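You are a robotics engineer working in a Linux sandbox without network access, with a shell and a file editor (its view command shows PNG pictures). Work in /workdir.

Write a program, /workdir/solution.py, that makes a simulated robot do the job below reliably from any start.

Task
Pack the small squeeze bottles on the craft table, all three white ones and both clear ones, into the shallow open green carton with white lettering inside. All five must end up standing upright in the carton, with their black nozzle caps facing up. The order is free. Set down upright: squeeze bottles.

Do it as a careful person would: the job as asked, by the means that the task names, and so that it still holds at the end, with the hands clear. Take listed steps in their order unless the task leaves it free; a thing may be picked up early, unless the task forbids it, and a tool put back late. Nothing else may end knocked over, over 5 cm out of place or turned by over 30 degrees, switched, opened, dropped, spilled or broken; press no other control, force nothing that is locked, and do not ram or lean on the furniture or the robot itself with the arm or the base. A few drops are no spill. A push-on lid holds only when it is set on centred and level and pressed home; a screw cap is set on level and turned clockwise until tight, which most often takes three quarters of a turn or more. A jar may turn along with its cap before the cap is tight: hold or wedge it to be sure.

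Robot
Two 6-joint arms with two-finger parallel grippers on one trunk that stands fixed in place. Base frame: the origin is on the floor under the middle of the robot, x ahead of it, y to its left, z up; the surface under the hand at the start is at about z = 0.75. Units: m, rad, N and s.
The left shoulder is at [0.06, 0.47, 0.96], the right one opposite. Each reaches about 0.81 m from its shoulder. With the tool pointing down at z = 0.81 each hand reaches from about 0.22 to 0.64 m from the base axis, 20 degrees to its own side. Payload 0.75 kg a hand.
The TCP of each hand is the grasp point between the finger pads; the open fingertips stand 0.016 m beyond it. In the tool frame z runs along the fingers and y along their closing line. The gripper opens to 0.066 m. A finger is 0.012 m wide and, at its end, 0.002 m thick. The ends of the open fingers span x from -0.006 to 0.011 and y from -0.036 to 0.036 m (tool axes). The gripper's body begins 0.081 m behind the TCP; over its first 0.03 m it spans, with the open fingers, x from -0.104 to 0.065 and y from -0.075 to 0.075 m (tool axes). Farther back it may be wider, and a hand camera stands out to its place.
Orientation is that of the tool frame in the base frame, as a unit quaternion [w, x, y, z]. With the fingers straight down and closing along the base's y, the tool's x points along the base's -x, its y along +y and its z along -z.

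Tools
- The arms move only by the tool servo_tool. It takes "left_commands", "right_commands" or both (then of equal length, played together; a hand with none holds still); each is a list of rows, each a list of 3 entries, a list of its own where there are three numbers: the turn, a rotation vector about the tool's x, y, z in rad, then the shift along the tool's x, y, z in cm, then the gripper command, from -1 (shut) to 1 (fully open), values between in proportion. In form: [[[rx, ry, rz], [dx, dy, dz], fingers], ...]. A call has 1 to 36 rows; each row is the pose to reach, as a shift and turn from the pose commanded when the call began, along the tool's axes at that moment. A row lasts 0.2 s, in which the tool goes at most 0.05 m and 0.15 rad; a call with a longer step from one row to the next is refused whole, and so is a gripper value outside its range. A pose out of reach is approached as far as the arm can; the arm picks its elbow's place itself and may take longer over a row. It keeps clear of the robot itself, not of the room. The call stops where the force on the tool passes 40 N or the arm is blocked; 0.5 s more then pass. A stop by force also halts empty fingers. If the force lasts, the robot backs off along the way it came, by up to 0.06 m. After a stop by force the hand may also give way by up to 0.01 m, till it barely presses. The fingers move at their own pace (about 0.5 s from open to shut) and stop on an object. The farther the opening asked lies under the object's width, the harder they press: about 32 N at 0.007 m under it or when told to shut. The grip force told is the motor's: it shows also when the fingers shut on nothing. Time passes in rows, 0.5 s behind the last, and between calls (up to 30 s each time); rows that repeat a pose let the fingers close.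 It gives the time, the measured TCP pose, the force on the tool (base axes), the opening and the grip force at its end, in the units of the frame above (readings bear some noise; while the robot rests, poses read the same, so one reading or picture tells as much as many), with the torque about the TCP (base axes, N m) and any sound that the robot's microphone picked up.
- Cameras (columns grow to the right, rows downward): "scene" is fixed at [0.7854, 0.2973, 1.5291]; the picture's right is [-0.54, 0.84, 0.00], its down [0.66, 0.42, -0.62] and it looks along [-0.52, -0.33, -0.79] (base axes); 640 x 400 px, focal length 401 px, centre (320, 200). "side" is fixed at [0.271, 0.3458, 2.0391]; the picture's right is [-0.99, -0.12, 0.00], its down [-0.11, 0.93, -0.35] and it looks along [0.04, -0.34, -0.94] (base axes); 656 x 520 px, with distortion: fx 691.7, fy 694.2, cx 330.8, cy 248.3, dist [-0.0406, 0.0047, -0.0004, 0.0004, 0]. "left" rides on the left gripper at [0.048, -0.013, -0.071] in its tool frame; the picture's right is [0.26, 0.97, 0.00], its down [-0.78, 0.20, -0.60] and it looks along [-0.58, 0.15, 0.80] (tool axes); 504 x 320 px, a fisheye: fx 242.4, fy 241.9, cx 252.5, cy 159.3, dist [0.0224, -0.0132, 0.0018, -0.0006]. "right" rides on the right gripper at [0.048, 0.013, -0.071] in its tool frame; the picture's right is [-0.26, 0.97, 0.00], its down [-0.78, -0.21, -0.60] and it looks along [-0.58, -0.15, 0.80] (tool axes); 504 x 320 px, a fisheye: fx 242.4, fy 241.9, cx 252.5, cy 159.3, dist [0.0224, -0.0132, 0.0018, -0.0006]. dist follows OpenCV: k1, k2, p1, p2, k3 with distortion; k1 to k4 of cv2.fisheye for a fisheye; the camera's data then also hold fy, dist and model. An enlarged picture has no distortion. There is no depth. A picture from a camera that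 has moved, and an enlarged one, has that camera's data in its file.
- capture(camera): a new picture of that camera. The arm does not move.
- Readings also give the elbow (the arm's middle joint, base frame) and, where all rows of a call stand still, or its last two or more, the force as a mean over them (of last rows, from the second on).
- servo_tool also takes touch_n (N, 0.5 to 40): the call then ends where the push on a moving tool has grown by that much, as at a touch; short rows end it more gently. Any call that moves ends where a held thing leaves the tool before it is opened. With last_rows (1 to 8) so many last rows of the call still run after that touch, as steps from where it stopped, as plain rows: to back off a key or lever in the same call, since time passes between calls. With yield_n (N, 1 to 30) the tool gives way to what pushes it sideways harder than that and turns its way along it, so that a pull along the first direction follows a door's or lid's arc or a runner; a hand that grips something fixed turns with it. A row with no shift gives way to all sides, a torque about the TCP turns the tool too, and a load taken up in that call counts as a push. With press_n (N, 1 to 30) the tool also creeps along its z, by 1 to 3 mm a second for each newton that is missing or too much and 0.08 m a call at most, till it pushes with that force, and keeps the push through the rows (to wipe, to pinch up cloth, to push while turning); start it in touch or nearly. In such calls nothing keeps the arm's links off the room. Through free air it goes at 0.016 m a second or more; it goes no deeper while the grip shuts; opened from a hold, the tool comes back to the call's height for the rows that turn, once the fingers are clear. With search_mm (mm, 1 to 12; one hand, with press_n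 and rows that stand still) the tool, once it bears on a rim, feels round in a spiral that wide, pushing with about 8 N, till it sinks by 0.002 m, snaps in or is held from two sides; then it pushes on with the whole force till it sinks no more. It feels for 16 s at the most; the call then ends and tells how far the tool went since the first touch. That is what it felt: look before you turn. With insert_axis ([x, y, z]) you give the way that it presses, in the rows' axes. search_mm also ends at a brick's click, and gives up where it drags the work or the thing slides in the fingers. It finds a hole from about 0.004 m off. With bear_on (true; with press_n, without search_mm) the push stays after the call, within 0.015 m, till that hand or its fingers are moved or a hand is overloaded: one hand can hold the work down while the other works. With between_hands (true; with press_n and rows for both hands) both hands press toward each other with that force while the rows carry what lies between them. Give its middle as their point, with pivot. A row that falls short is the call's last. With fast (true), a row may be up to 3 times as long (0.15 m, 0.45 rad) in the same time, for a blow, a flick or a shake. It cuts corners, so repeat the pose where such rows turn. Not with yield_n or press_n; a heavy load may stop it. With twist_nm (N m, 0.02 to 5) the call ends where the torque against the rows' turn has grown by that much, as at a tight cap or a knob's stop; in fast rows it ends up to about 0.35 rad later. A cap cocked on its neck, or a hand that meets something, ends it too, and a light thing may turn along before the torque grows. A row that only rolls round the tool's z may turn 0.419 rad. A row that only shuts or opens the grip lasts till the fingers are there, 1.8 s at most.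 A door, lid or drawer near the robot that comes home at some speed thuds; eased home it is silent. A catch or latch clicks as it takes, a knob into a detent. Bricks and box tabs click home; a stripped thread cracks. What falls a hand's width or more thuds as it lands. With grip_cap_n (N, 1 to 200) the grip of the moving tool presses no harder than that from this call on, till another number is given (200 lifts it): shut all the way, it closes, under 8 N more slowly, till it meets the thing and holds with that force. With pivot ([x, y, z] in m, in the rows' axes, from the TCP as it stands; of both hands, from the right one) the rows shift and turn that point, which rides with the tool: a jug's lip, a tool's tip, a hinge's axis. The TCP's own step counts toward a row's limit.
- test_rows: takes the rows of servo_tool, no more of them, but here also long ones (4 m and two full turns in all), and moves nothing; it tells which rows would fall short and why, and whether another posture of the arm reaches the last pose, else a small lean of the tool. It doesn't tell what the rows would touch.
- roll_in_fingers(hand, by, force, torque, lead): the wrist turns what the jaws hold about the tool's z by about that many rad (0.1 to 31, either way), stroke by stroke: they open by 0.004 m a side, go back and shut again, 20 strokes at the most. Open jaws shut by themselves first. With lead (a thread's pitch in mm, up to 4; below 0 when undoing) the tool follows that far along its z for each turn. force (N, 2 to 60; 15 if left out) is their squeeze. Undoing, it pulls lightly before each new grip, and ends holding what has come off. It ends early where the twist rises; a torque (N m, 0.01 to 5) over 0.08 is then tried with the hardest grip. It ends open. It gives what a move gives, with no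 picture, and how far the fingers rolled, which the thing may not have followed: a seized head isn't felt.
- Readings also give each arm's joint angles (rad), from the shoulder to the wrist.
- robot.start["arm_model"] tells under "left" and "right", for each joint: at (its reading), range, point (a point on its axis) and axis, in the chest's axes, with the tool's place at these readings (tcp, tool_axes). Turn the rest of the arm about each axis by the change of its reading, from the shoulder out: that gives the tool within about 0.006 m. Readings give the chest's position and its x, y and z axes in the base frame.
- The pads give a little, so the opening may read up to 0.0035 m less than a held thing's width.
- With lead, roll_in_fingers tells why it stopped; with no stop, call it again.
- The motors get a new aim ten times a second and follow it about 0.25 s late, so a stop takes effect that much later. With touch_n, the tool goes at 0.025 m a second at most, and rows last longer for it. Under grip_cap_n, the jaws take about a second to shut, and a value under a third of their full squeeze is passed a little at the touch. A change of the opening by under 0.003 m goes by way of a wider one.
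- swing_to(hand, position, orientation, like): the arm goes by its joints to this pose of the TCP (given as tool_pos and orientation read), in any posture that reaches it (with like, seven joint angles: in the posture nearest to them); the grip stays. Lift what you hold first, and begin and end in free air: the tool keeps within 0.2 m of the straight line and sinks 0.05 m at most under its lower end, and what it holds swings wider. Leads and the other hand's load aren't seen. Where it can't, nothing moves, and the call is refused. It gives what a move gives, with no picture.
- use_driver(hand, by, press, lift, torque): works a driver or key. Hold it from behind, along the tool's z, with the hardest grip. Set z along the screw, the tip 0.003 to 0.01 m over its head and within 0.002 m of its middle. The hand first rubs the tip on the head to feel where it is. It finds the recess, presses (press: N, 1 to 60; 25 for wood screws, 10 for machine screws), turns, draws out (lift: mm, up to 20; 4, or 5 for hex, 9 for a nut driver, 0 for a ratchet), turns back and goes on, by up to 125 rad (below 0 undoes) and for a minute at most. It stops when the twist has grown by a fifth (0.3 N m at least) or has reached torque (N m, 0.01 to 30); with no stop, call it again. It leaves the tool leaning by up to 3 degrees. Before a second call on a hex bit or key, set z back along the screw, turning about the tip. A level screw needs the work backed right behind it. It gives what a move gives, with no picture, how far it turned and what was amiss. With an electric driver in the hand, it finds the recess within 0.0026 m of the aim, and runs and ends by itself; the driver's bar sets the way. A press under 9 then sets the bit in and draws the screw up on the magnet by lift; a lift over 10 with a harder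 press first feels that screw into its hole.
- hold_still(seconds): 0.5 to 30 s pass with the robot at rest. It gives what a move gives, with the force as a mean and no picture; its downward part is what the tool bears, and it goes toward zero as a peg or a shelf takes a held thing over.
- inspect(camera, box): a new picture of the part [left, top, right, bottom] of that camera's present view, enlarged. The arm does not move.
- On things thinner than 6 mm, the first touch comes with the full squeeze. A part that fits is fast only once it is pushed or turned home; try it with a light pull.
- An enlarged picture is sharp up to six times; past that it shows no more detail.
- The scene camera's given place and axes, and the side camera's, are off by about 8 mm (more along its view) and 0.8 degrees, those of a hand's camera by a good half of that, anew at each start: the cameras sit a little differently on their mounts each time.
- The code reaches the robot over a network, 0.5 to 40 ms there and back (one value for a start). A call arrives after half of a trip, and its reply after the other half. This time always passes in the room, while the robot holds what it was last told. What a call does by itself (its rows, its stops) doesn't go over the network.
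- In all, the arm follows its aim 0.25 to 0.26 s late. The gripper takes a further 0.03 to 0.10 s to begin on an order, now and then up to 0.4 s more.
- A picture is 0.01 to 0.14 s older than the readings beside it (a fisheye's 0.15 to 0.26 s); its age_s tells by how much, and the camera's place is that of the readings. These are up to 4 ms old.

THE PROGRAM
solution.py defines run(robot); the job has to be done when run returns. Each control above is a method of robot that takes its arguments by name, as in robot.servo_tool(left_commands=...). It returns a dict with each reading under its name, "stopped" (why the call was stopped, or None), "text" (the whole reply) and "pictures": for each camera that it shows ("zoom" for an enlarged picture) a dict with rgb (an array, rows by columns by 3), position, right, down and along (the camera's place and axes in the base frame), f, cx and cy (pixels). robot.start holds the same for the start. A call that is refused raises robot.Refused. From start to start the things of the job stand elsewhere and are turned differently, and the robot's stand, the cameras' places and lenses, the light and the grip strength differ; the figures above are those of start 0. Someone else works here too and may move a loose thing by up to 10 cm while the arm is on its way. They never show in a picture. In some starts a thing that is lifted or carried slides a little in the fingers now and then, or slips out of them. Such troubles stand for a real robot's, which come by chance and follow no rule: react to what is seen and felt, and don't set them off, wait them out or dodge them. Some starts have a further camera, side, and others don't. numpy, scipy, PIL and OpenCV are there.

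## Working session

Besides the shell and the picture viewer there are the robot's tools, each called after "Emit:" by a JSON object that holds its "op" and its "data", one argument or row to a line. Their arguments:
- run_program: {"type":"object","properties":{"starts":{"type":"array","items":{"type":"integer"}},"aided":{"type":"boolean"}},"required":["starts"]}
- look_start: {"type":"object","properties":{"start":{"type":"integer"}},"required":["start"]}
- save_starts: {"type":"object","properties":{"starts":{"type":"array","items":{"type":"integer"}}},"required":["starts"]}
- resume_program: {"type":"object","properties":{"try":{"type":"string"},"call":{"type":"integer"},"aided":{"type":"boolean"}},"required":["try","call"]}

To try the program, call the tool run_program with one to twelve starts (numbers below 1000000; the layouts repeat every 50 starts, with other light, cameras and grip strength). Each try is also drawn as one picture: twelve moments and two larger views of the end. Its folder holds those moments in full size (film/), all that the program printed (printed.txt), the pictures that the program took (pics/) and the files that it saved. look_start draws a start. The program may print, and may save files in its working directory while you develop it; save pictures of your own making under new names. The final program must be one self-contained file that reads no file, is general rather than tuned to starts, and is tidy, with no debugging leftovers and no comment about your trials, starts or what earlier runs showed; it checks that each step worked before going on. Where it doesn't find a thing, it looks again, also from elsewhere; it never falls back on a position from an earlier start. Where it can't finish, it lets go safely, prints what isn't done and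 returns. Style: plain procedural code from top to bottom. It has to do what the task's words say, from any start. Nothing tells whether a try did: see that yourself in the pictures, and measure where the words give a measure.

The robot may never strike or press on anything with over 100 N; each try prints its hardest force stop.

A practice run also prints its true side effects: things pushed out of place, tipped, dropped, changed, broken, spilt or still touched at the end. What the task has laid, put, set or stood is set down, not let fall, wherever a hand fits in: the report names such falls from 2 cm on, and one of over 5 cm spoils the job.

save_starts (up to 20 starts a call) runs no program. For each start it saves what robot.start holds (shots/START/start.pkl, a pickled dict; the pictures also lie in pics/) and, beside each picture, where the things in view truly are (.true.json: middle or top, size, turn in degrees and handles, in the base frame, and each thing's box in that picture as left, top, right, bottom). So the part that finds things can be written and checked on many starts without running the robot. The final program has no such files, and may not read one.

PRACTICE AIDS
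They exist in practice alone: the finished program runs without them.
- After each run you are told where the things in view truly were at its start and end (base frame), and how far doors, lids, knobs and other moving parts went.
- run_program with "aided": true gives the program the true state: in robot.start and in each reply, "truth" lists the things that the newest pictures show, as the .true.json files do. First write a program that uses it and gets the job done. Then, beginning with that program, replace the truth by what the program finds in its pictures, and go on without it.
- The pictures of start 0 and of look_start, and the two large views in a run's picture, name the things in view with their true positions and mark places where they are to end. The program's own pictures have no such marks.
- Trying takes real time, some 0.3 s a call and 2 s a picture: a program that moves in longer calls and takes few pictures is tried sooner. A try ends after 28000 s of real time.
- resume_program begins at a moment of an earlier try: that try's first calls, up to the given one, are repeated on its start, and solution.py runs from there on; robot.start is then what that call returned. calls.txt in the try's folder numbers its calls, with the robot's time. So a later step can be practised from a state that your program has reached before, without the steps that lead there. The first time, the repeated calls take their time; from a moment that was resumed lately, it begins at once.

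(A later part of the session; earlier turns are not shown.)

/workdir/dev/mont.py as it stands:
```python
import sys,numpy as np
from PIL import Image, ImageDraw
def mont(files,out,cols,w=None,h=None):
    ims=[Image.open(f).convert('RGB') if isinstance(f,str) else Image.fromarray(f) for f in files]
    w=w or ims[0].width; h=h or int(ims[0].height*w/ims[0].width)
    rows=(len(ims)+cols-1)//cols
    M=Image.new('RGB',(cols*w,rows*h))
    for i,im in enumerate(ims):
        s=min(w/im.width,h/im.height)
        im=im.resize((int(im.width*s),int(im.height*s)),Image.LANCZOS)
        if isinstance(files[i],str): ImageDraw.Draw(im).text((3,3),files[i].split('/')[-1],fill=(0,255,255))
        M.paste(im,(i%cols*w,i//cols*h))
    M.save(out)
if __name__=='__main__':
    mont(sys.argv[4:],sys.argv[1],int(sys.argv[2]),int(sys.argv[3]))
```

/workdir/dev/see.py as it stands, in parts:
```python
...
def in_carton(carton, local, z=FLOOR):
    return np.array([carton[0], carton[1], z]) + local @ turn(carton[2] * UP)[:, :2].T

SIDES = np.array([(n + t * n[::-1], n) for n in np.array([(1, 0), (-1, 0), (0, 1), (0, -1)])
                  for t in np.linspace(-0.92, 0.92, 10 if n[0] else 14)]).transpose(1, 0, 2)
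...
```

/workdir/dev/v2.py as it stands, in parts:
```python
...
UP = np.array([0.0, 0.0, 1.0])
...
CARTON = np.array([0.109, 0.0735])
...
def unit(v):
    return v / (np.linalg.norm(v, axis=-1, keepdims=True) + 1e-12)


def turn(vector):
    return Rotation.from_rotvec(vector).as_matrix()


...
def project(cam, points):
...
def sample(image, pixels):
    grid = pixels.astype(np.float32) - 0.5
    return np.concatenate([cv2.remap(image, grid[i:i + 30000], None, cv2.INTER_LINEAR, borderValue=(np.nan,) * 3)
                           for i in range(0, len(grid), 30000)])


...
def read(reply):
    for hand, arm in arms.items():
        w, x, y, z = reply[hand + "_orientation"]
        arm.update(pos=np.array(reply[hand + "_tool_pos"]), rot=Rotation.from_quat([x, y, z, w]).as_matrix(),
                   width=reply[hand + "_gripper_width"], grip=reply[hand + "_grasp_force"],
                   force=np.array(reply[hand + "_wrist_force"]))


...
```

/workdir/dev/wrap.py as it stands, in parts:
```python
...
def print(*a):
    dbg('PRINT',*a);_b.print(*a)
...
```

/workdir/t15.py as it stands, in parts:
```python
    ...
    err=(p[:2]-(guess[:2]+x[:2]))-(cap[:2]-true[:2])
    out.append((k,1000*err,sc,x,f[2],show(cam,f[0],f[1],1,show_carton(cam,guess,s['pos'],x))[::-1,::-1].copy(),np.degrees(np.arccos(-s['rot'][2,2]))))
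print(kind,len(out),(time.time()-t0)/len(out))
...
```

View /workdir/m_after.png

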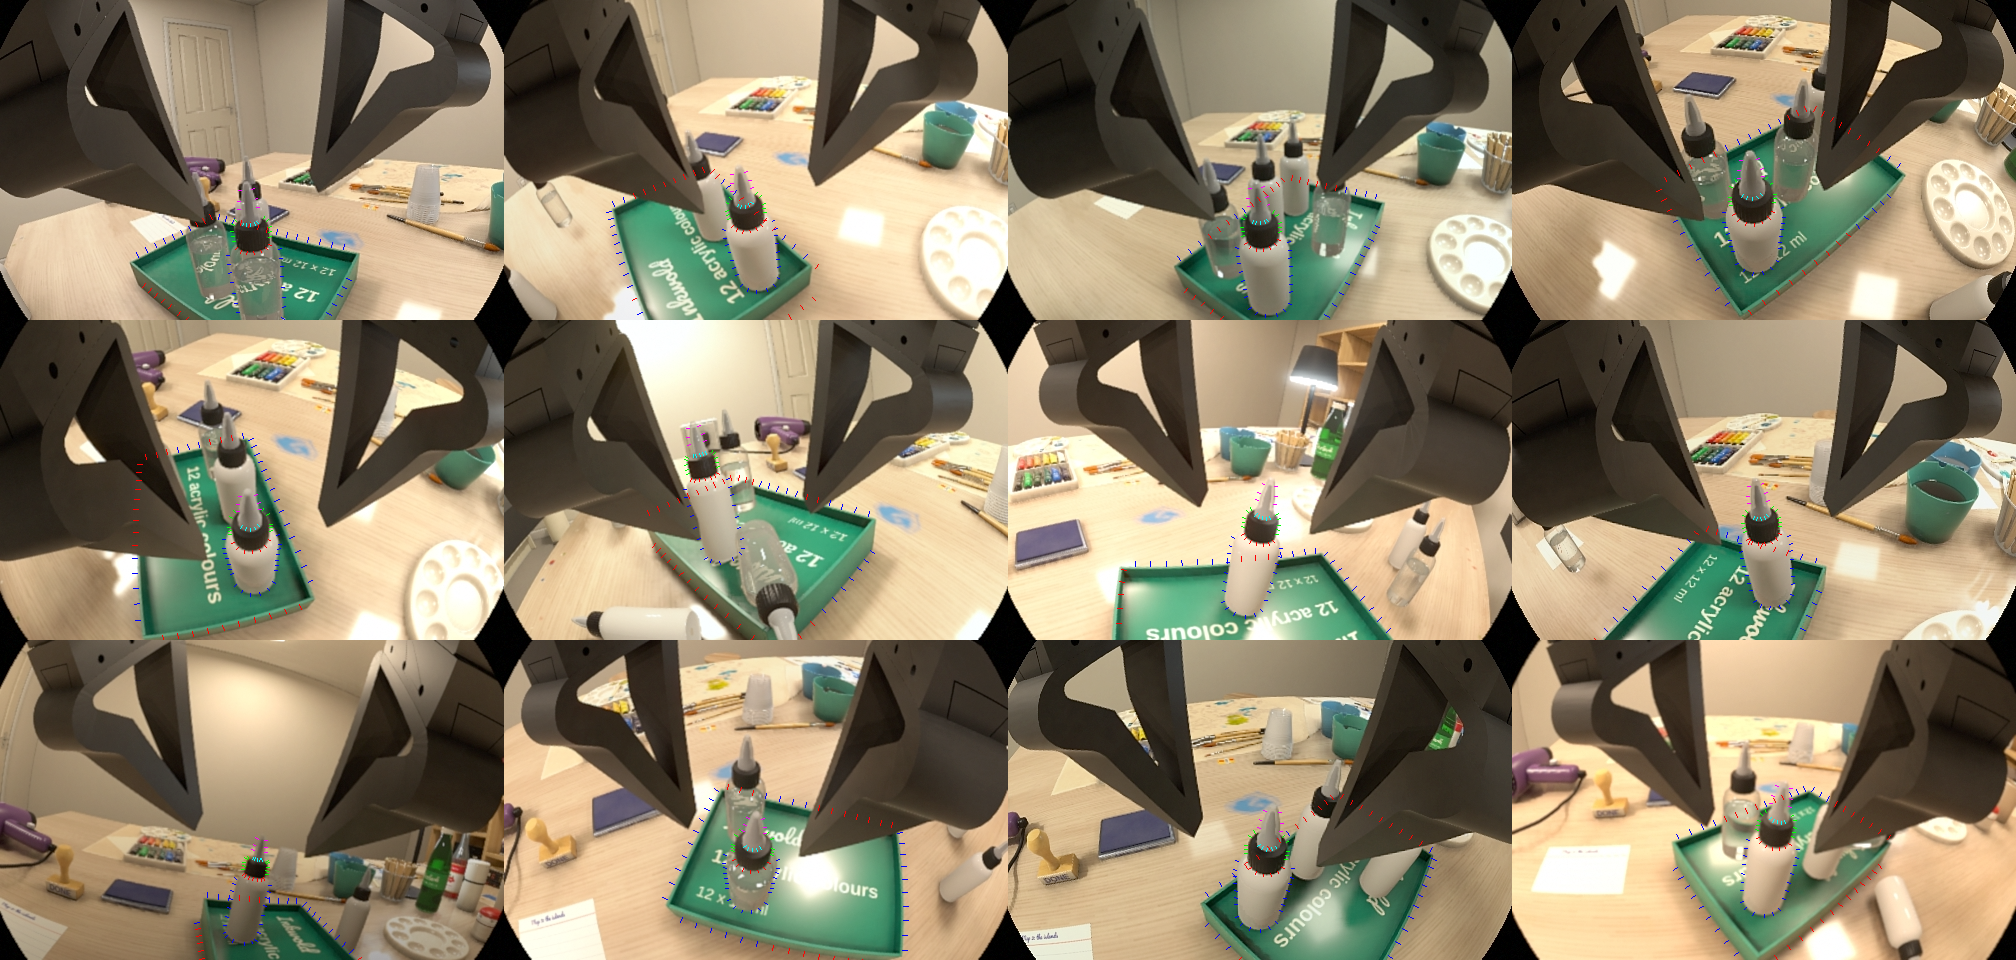

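View /workdir/m_low.png

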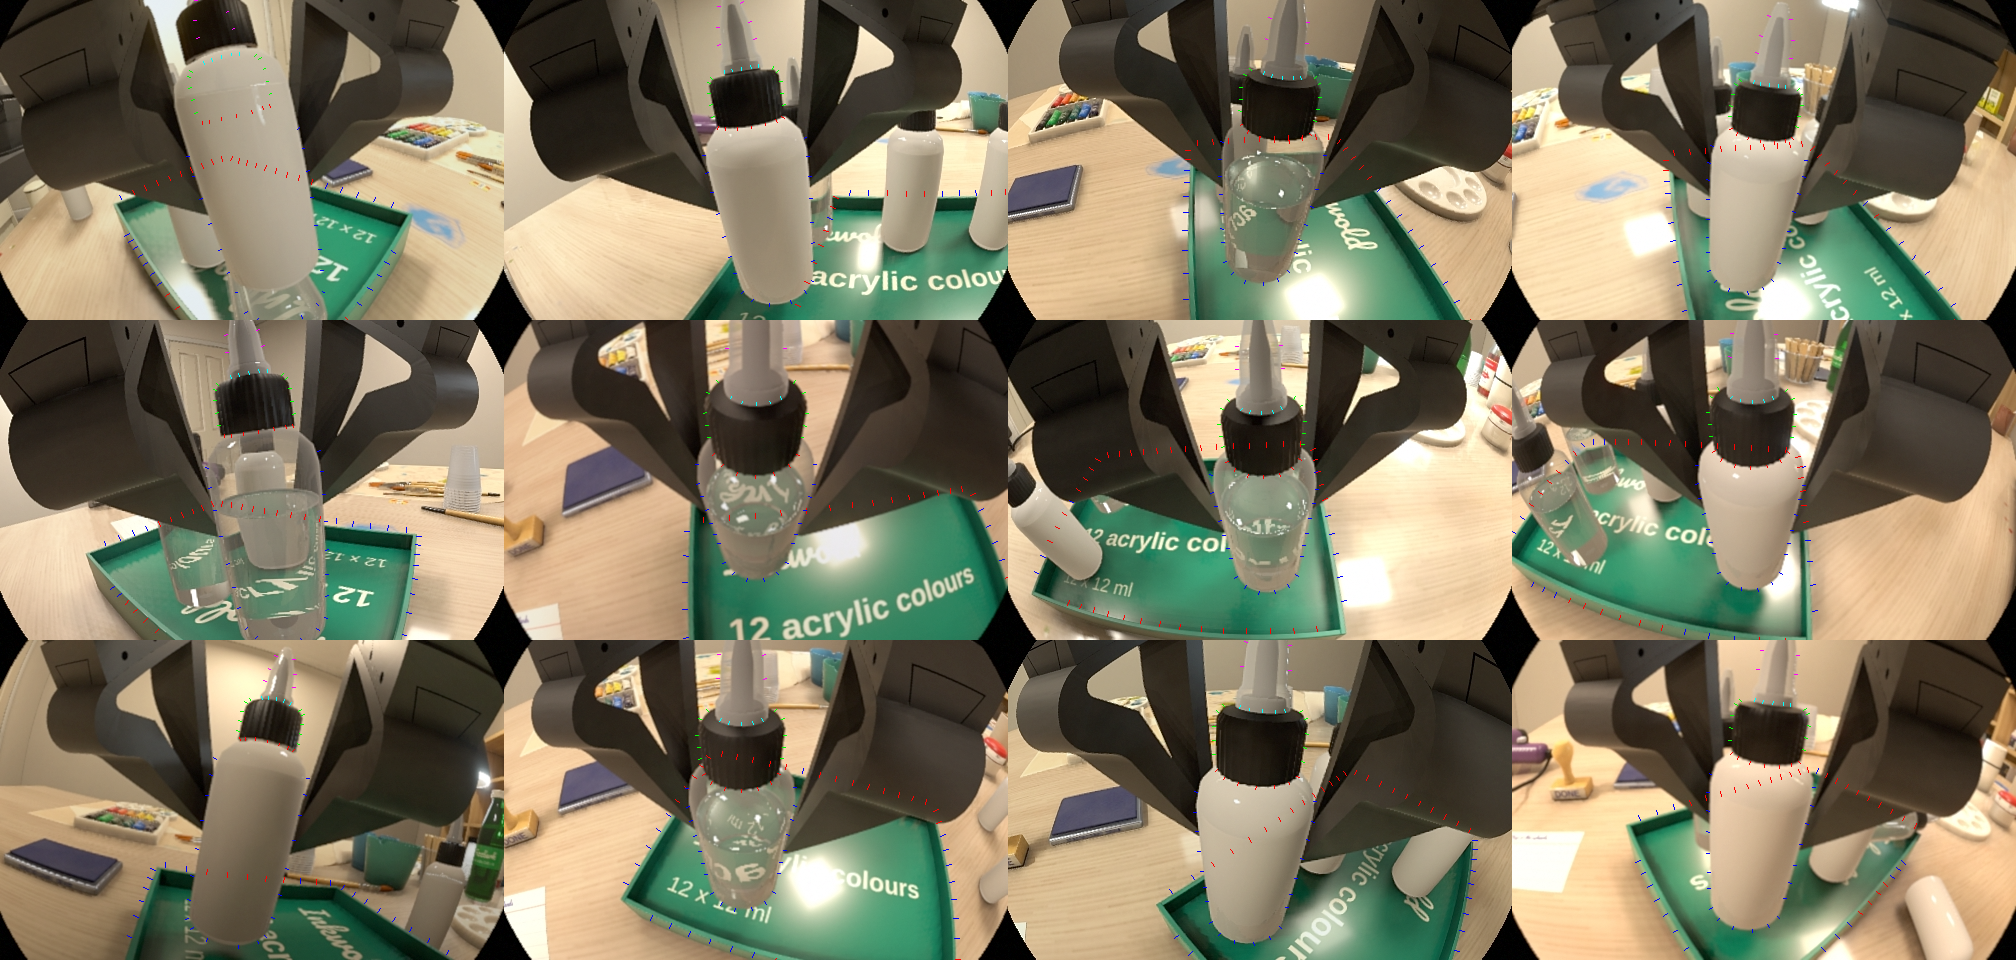

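```bash
cd /workdir && cat >> t15.py <<'E'
    
E
python3 - <<'E'
s=open('/workdir/t15.py').read()
s=s.replace("    out.append((k,","""    if np.linalg.norm(err)<0.002 and sc>0.4:
        R=turn(x[3:]);zs=np.arange(0.74,0.7951,0.001)
        for p,nn in zip(*SIDES):
            if np.abs(p).min()>0.7: continue
            W=s['pos']+(in_carton(guess,p*CARTON,0)+zs[:,None]*UP+x[:3]-s['pos'])@R
            nw=(turn(guess[2]*UP)[:,:2]@nn)@R
            ang=unit(cam['position']-W[25])@nw
            c=sample(cam['smooth'],project(cam,W)[None])[0]
            if np.isfinite(c).all() and abs(ang)>0.35 and (c[28:34,1]>1.3*c[28:34,0]).all() and c[-1 if ang<0 else 0,0]>90: PR[ang>0].append(c)
    out.append((k,""").replace("SP=np","PR={True:[],False:[]}\nSP=np")
s+="""
ims=[]
for k in(True,False):
    A=np.array(PR[k]);print('near' if k else 'far',len(A));M=np.median(A,0)
    for z,m in list(zip(range(740,796),M))[::2]: print(z,m.round().astype(int),end='; ')
    print()
    ims.append(cv2.resize(A[:200].transpose(1,0,2)[::-1].astype(np.uint8),(1000,448),interpolation=cv2.INTER_NEAREST))
mont(ims,'m.png',1)
"""
open('/workdir/t16.py','w').write(s)
E
python3 t16.py after | tail -4
```

```text
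near 1
740 [122 100  72]; 742 [121  99  72]; 744 [119  98  71]; 746 [114  96  70]; 748 [104  91  66]; 750 [90 83 59]; 752 [75 75 51]; 754 [61 67 44]; 756 [53 64 42]; 758 [51 67 44]; 760 [52 69 46]; 762 [53 72 48]; 764 [55 75 50]; 766 [55 77 52]; 768 [55 79 53]; 770 [56 81 54]; 772 [58 83 55]; 774 [59 83 56]; 776 [59 83 56]; 778 [58 83 56]; 780 [56 85 57]; 782 [56 90 62]; 784 [ 59 100  71]; 786 [ 63 113  83]; 788 [ 63 120  89]; 790 [ 55 117  85]; 792 [ 42 107  76]; 794 [ 35 101  70]; 
far 191
740 [ 74 133  95]; 742 [ 73 133  95]; 744 [ 75 132  95]; 746 [ 75 131  94]; 748 [ 70 129  92]; 750 [ 64 126  89]; 752 [ 61 123  87]; 754 [ 58 119  84]; 756 [ 54 115  81]; 758 [ 48 111  77]; 760 [ 43 106  74]; 762 [39 99 70]; 764 [34 91 65]; 766 [29 84 60]; 768 [24 75 53]; 770 [18 65 44]; 772 [10 53 34]; 774 [ 8 49 32]; 776 [ 9 50 32]; 778 [11 54 35]; 780 [19 64 41]; 782 [48 92 64]; 784 [100 128  94]; 786 [155 158 120]; 788 [197 176 134]; 790 [214 177 136]; 792 [216 177 135]; 794 [218 178 135]; 
```

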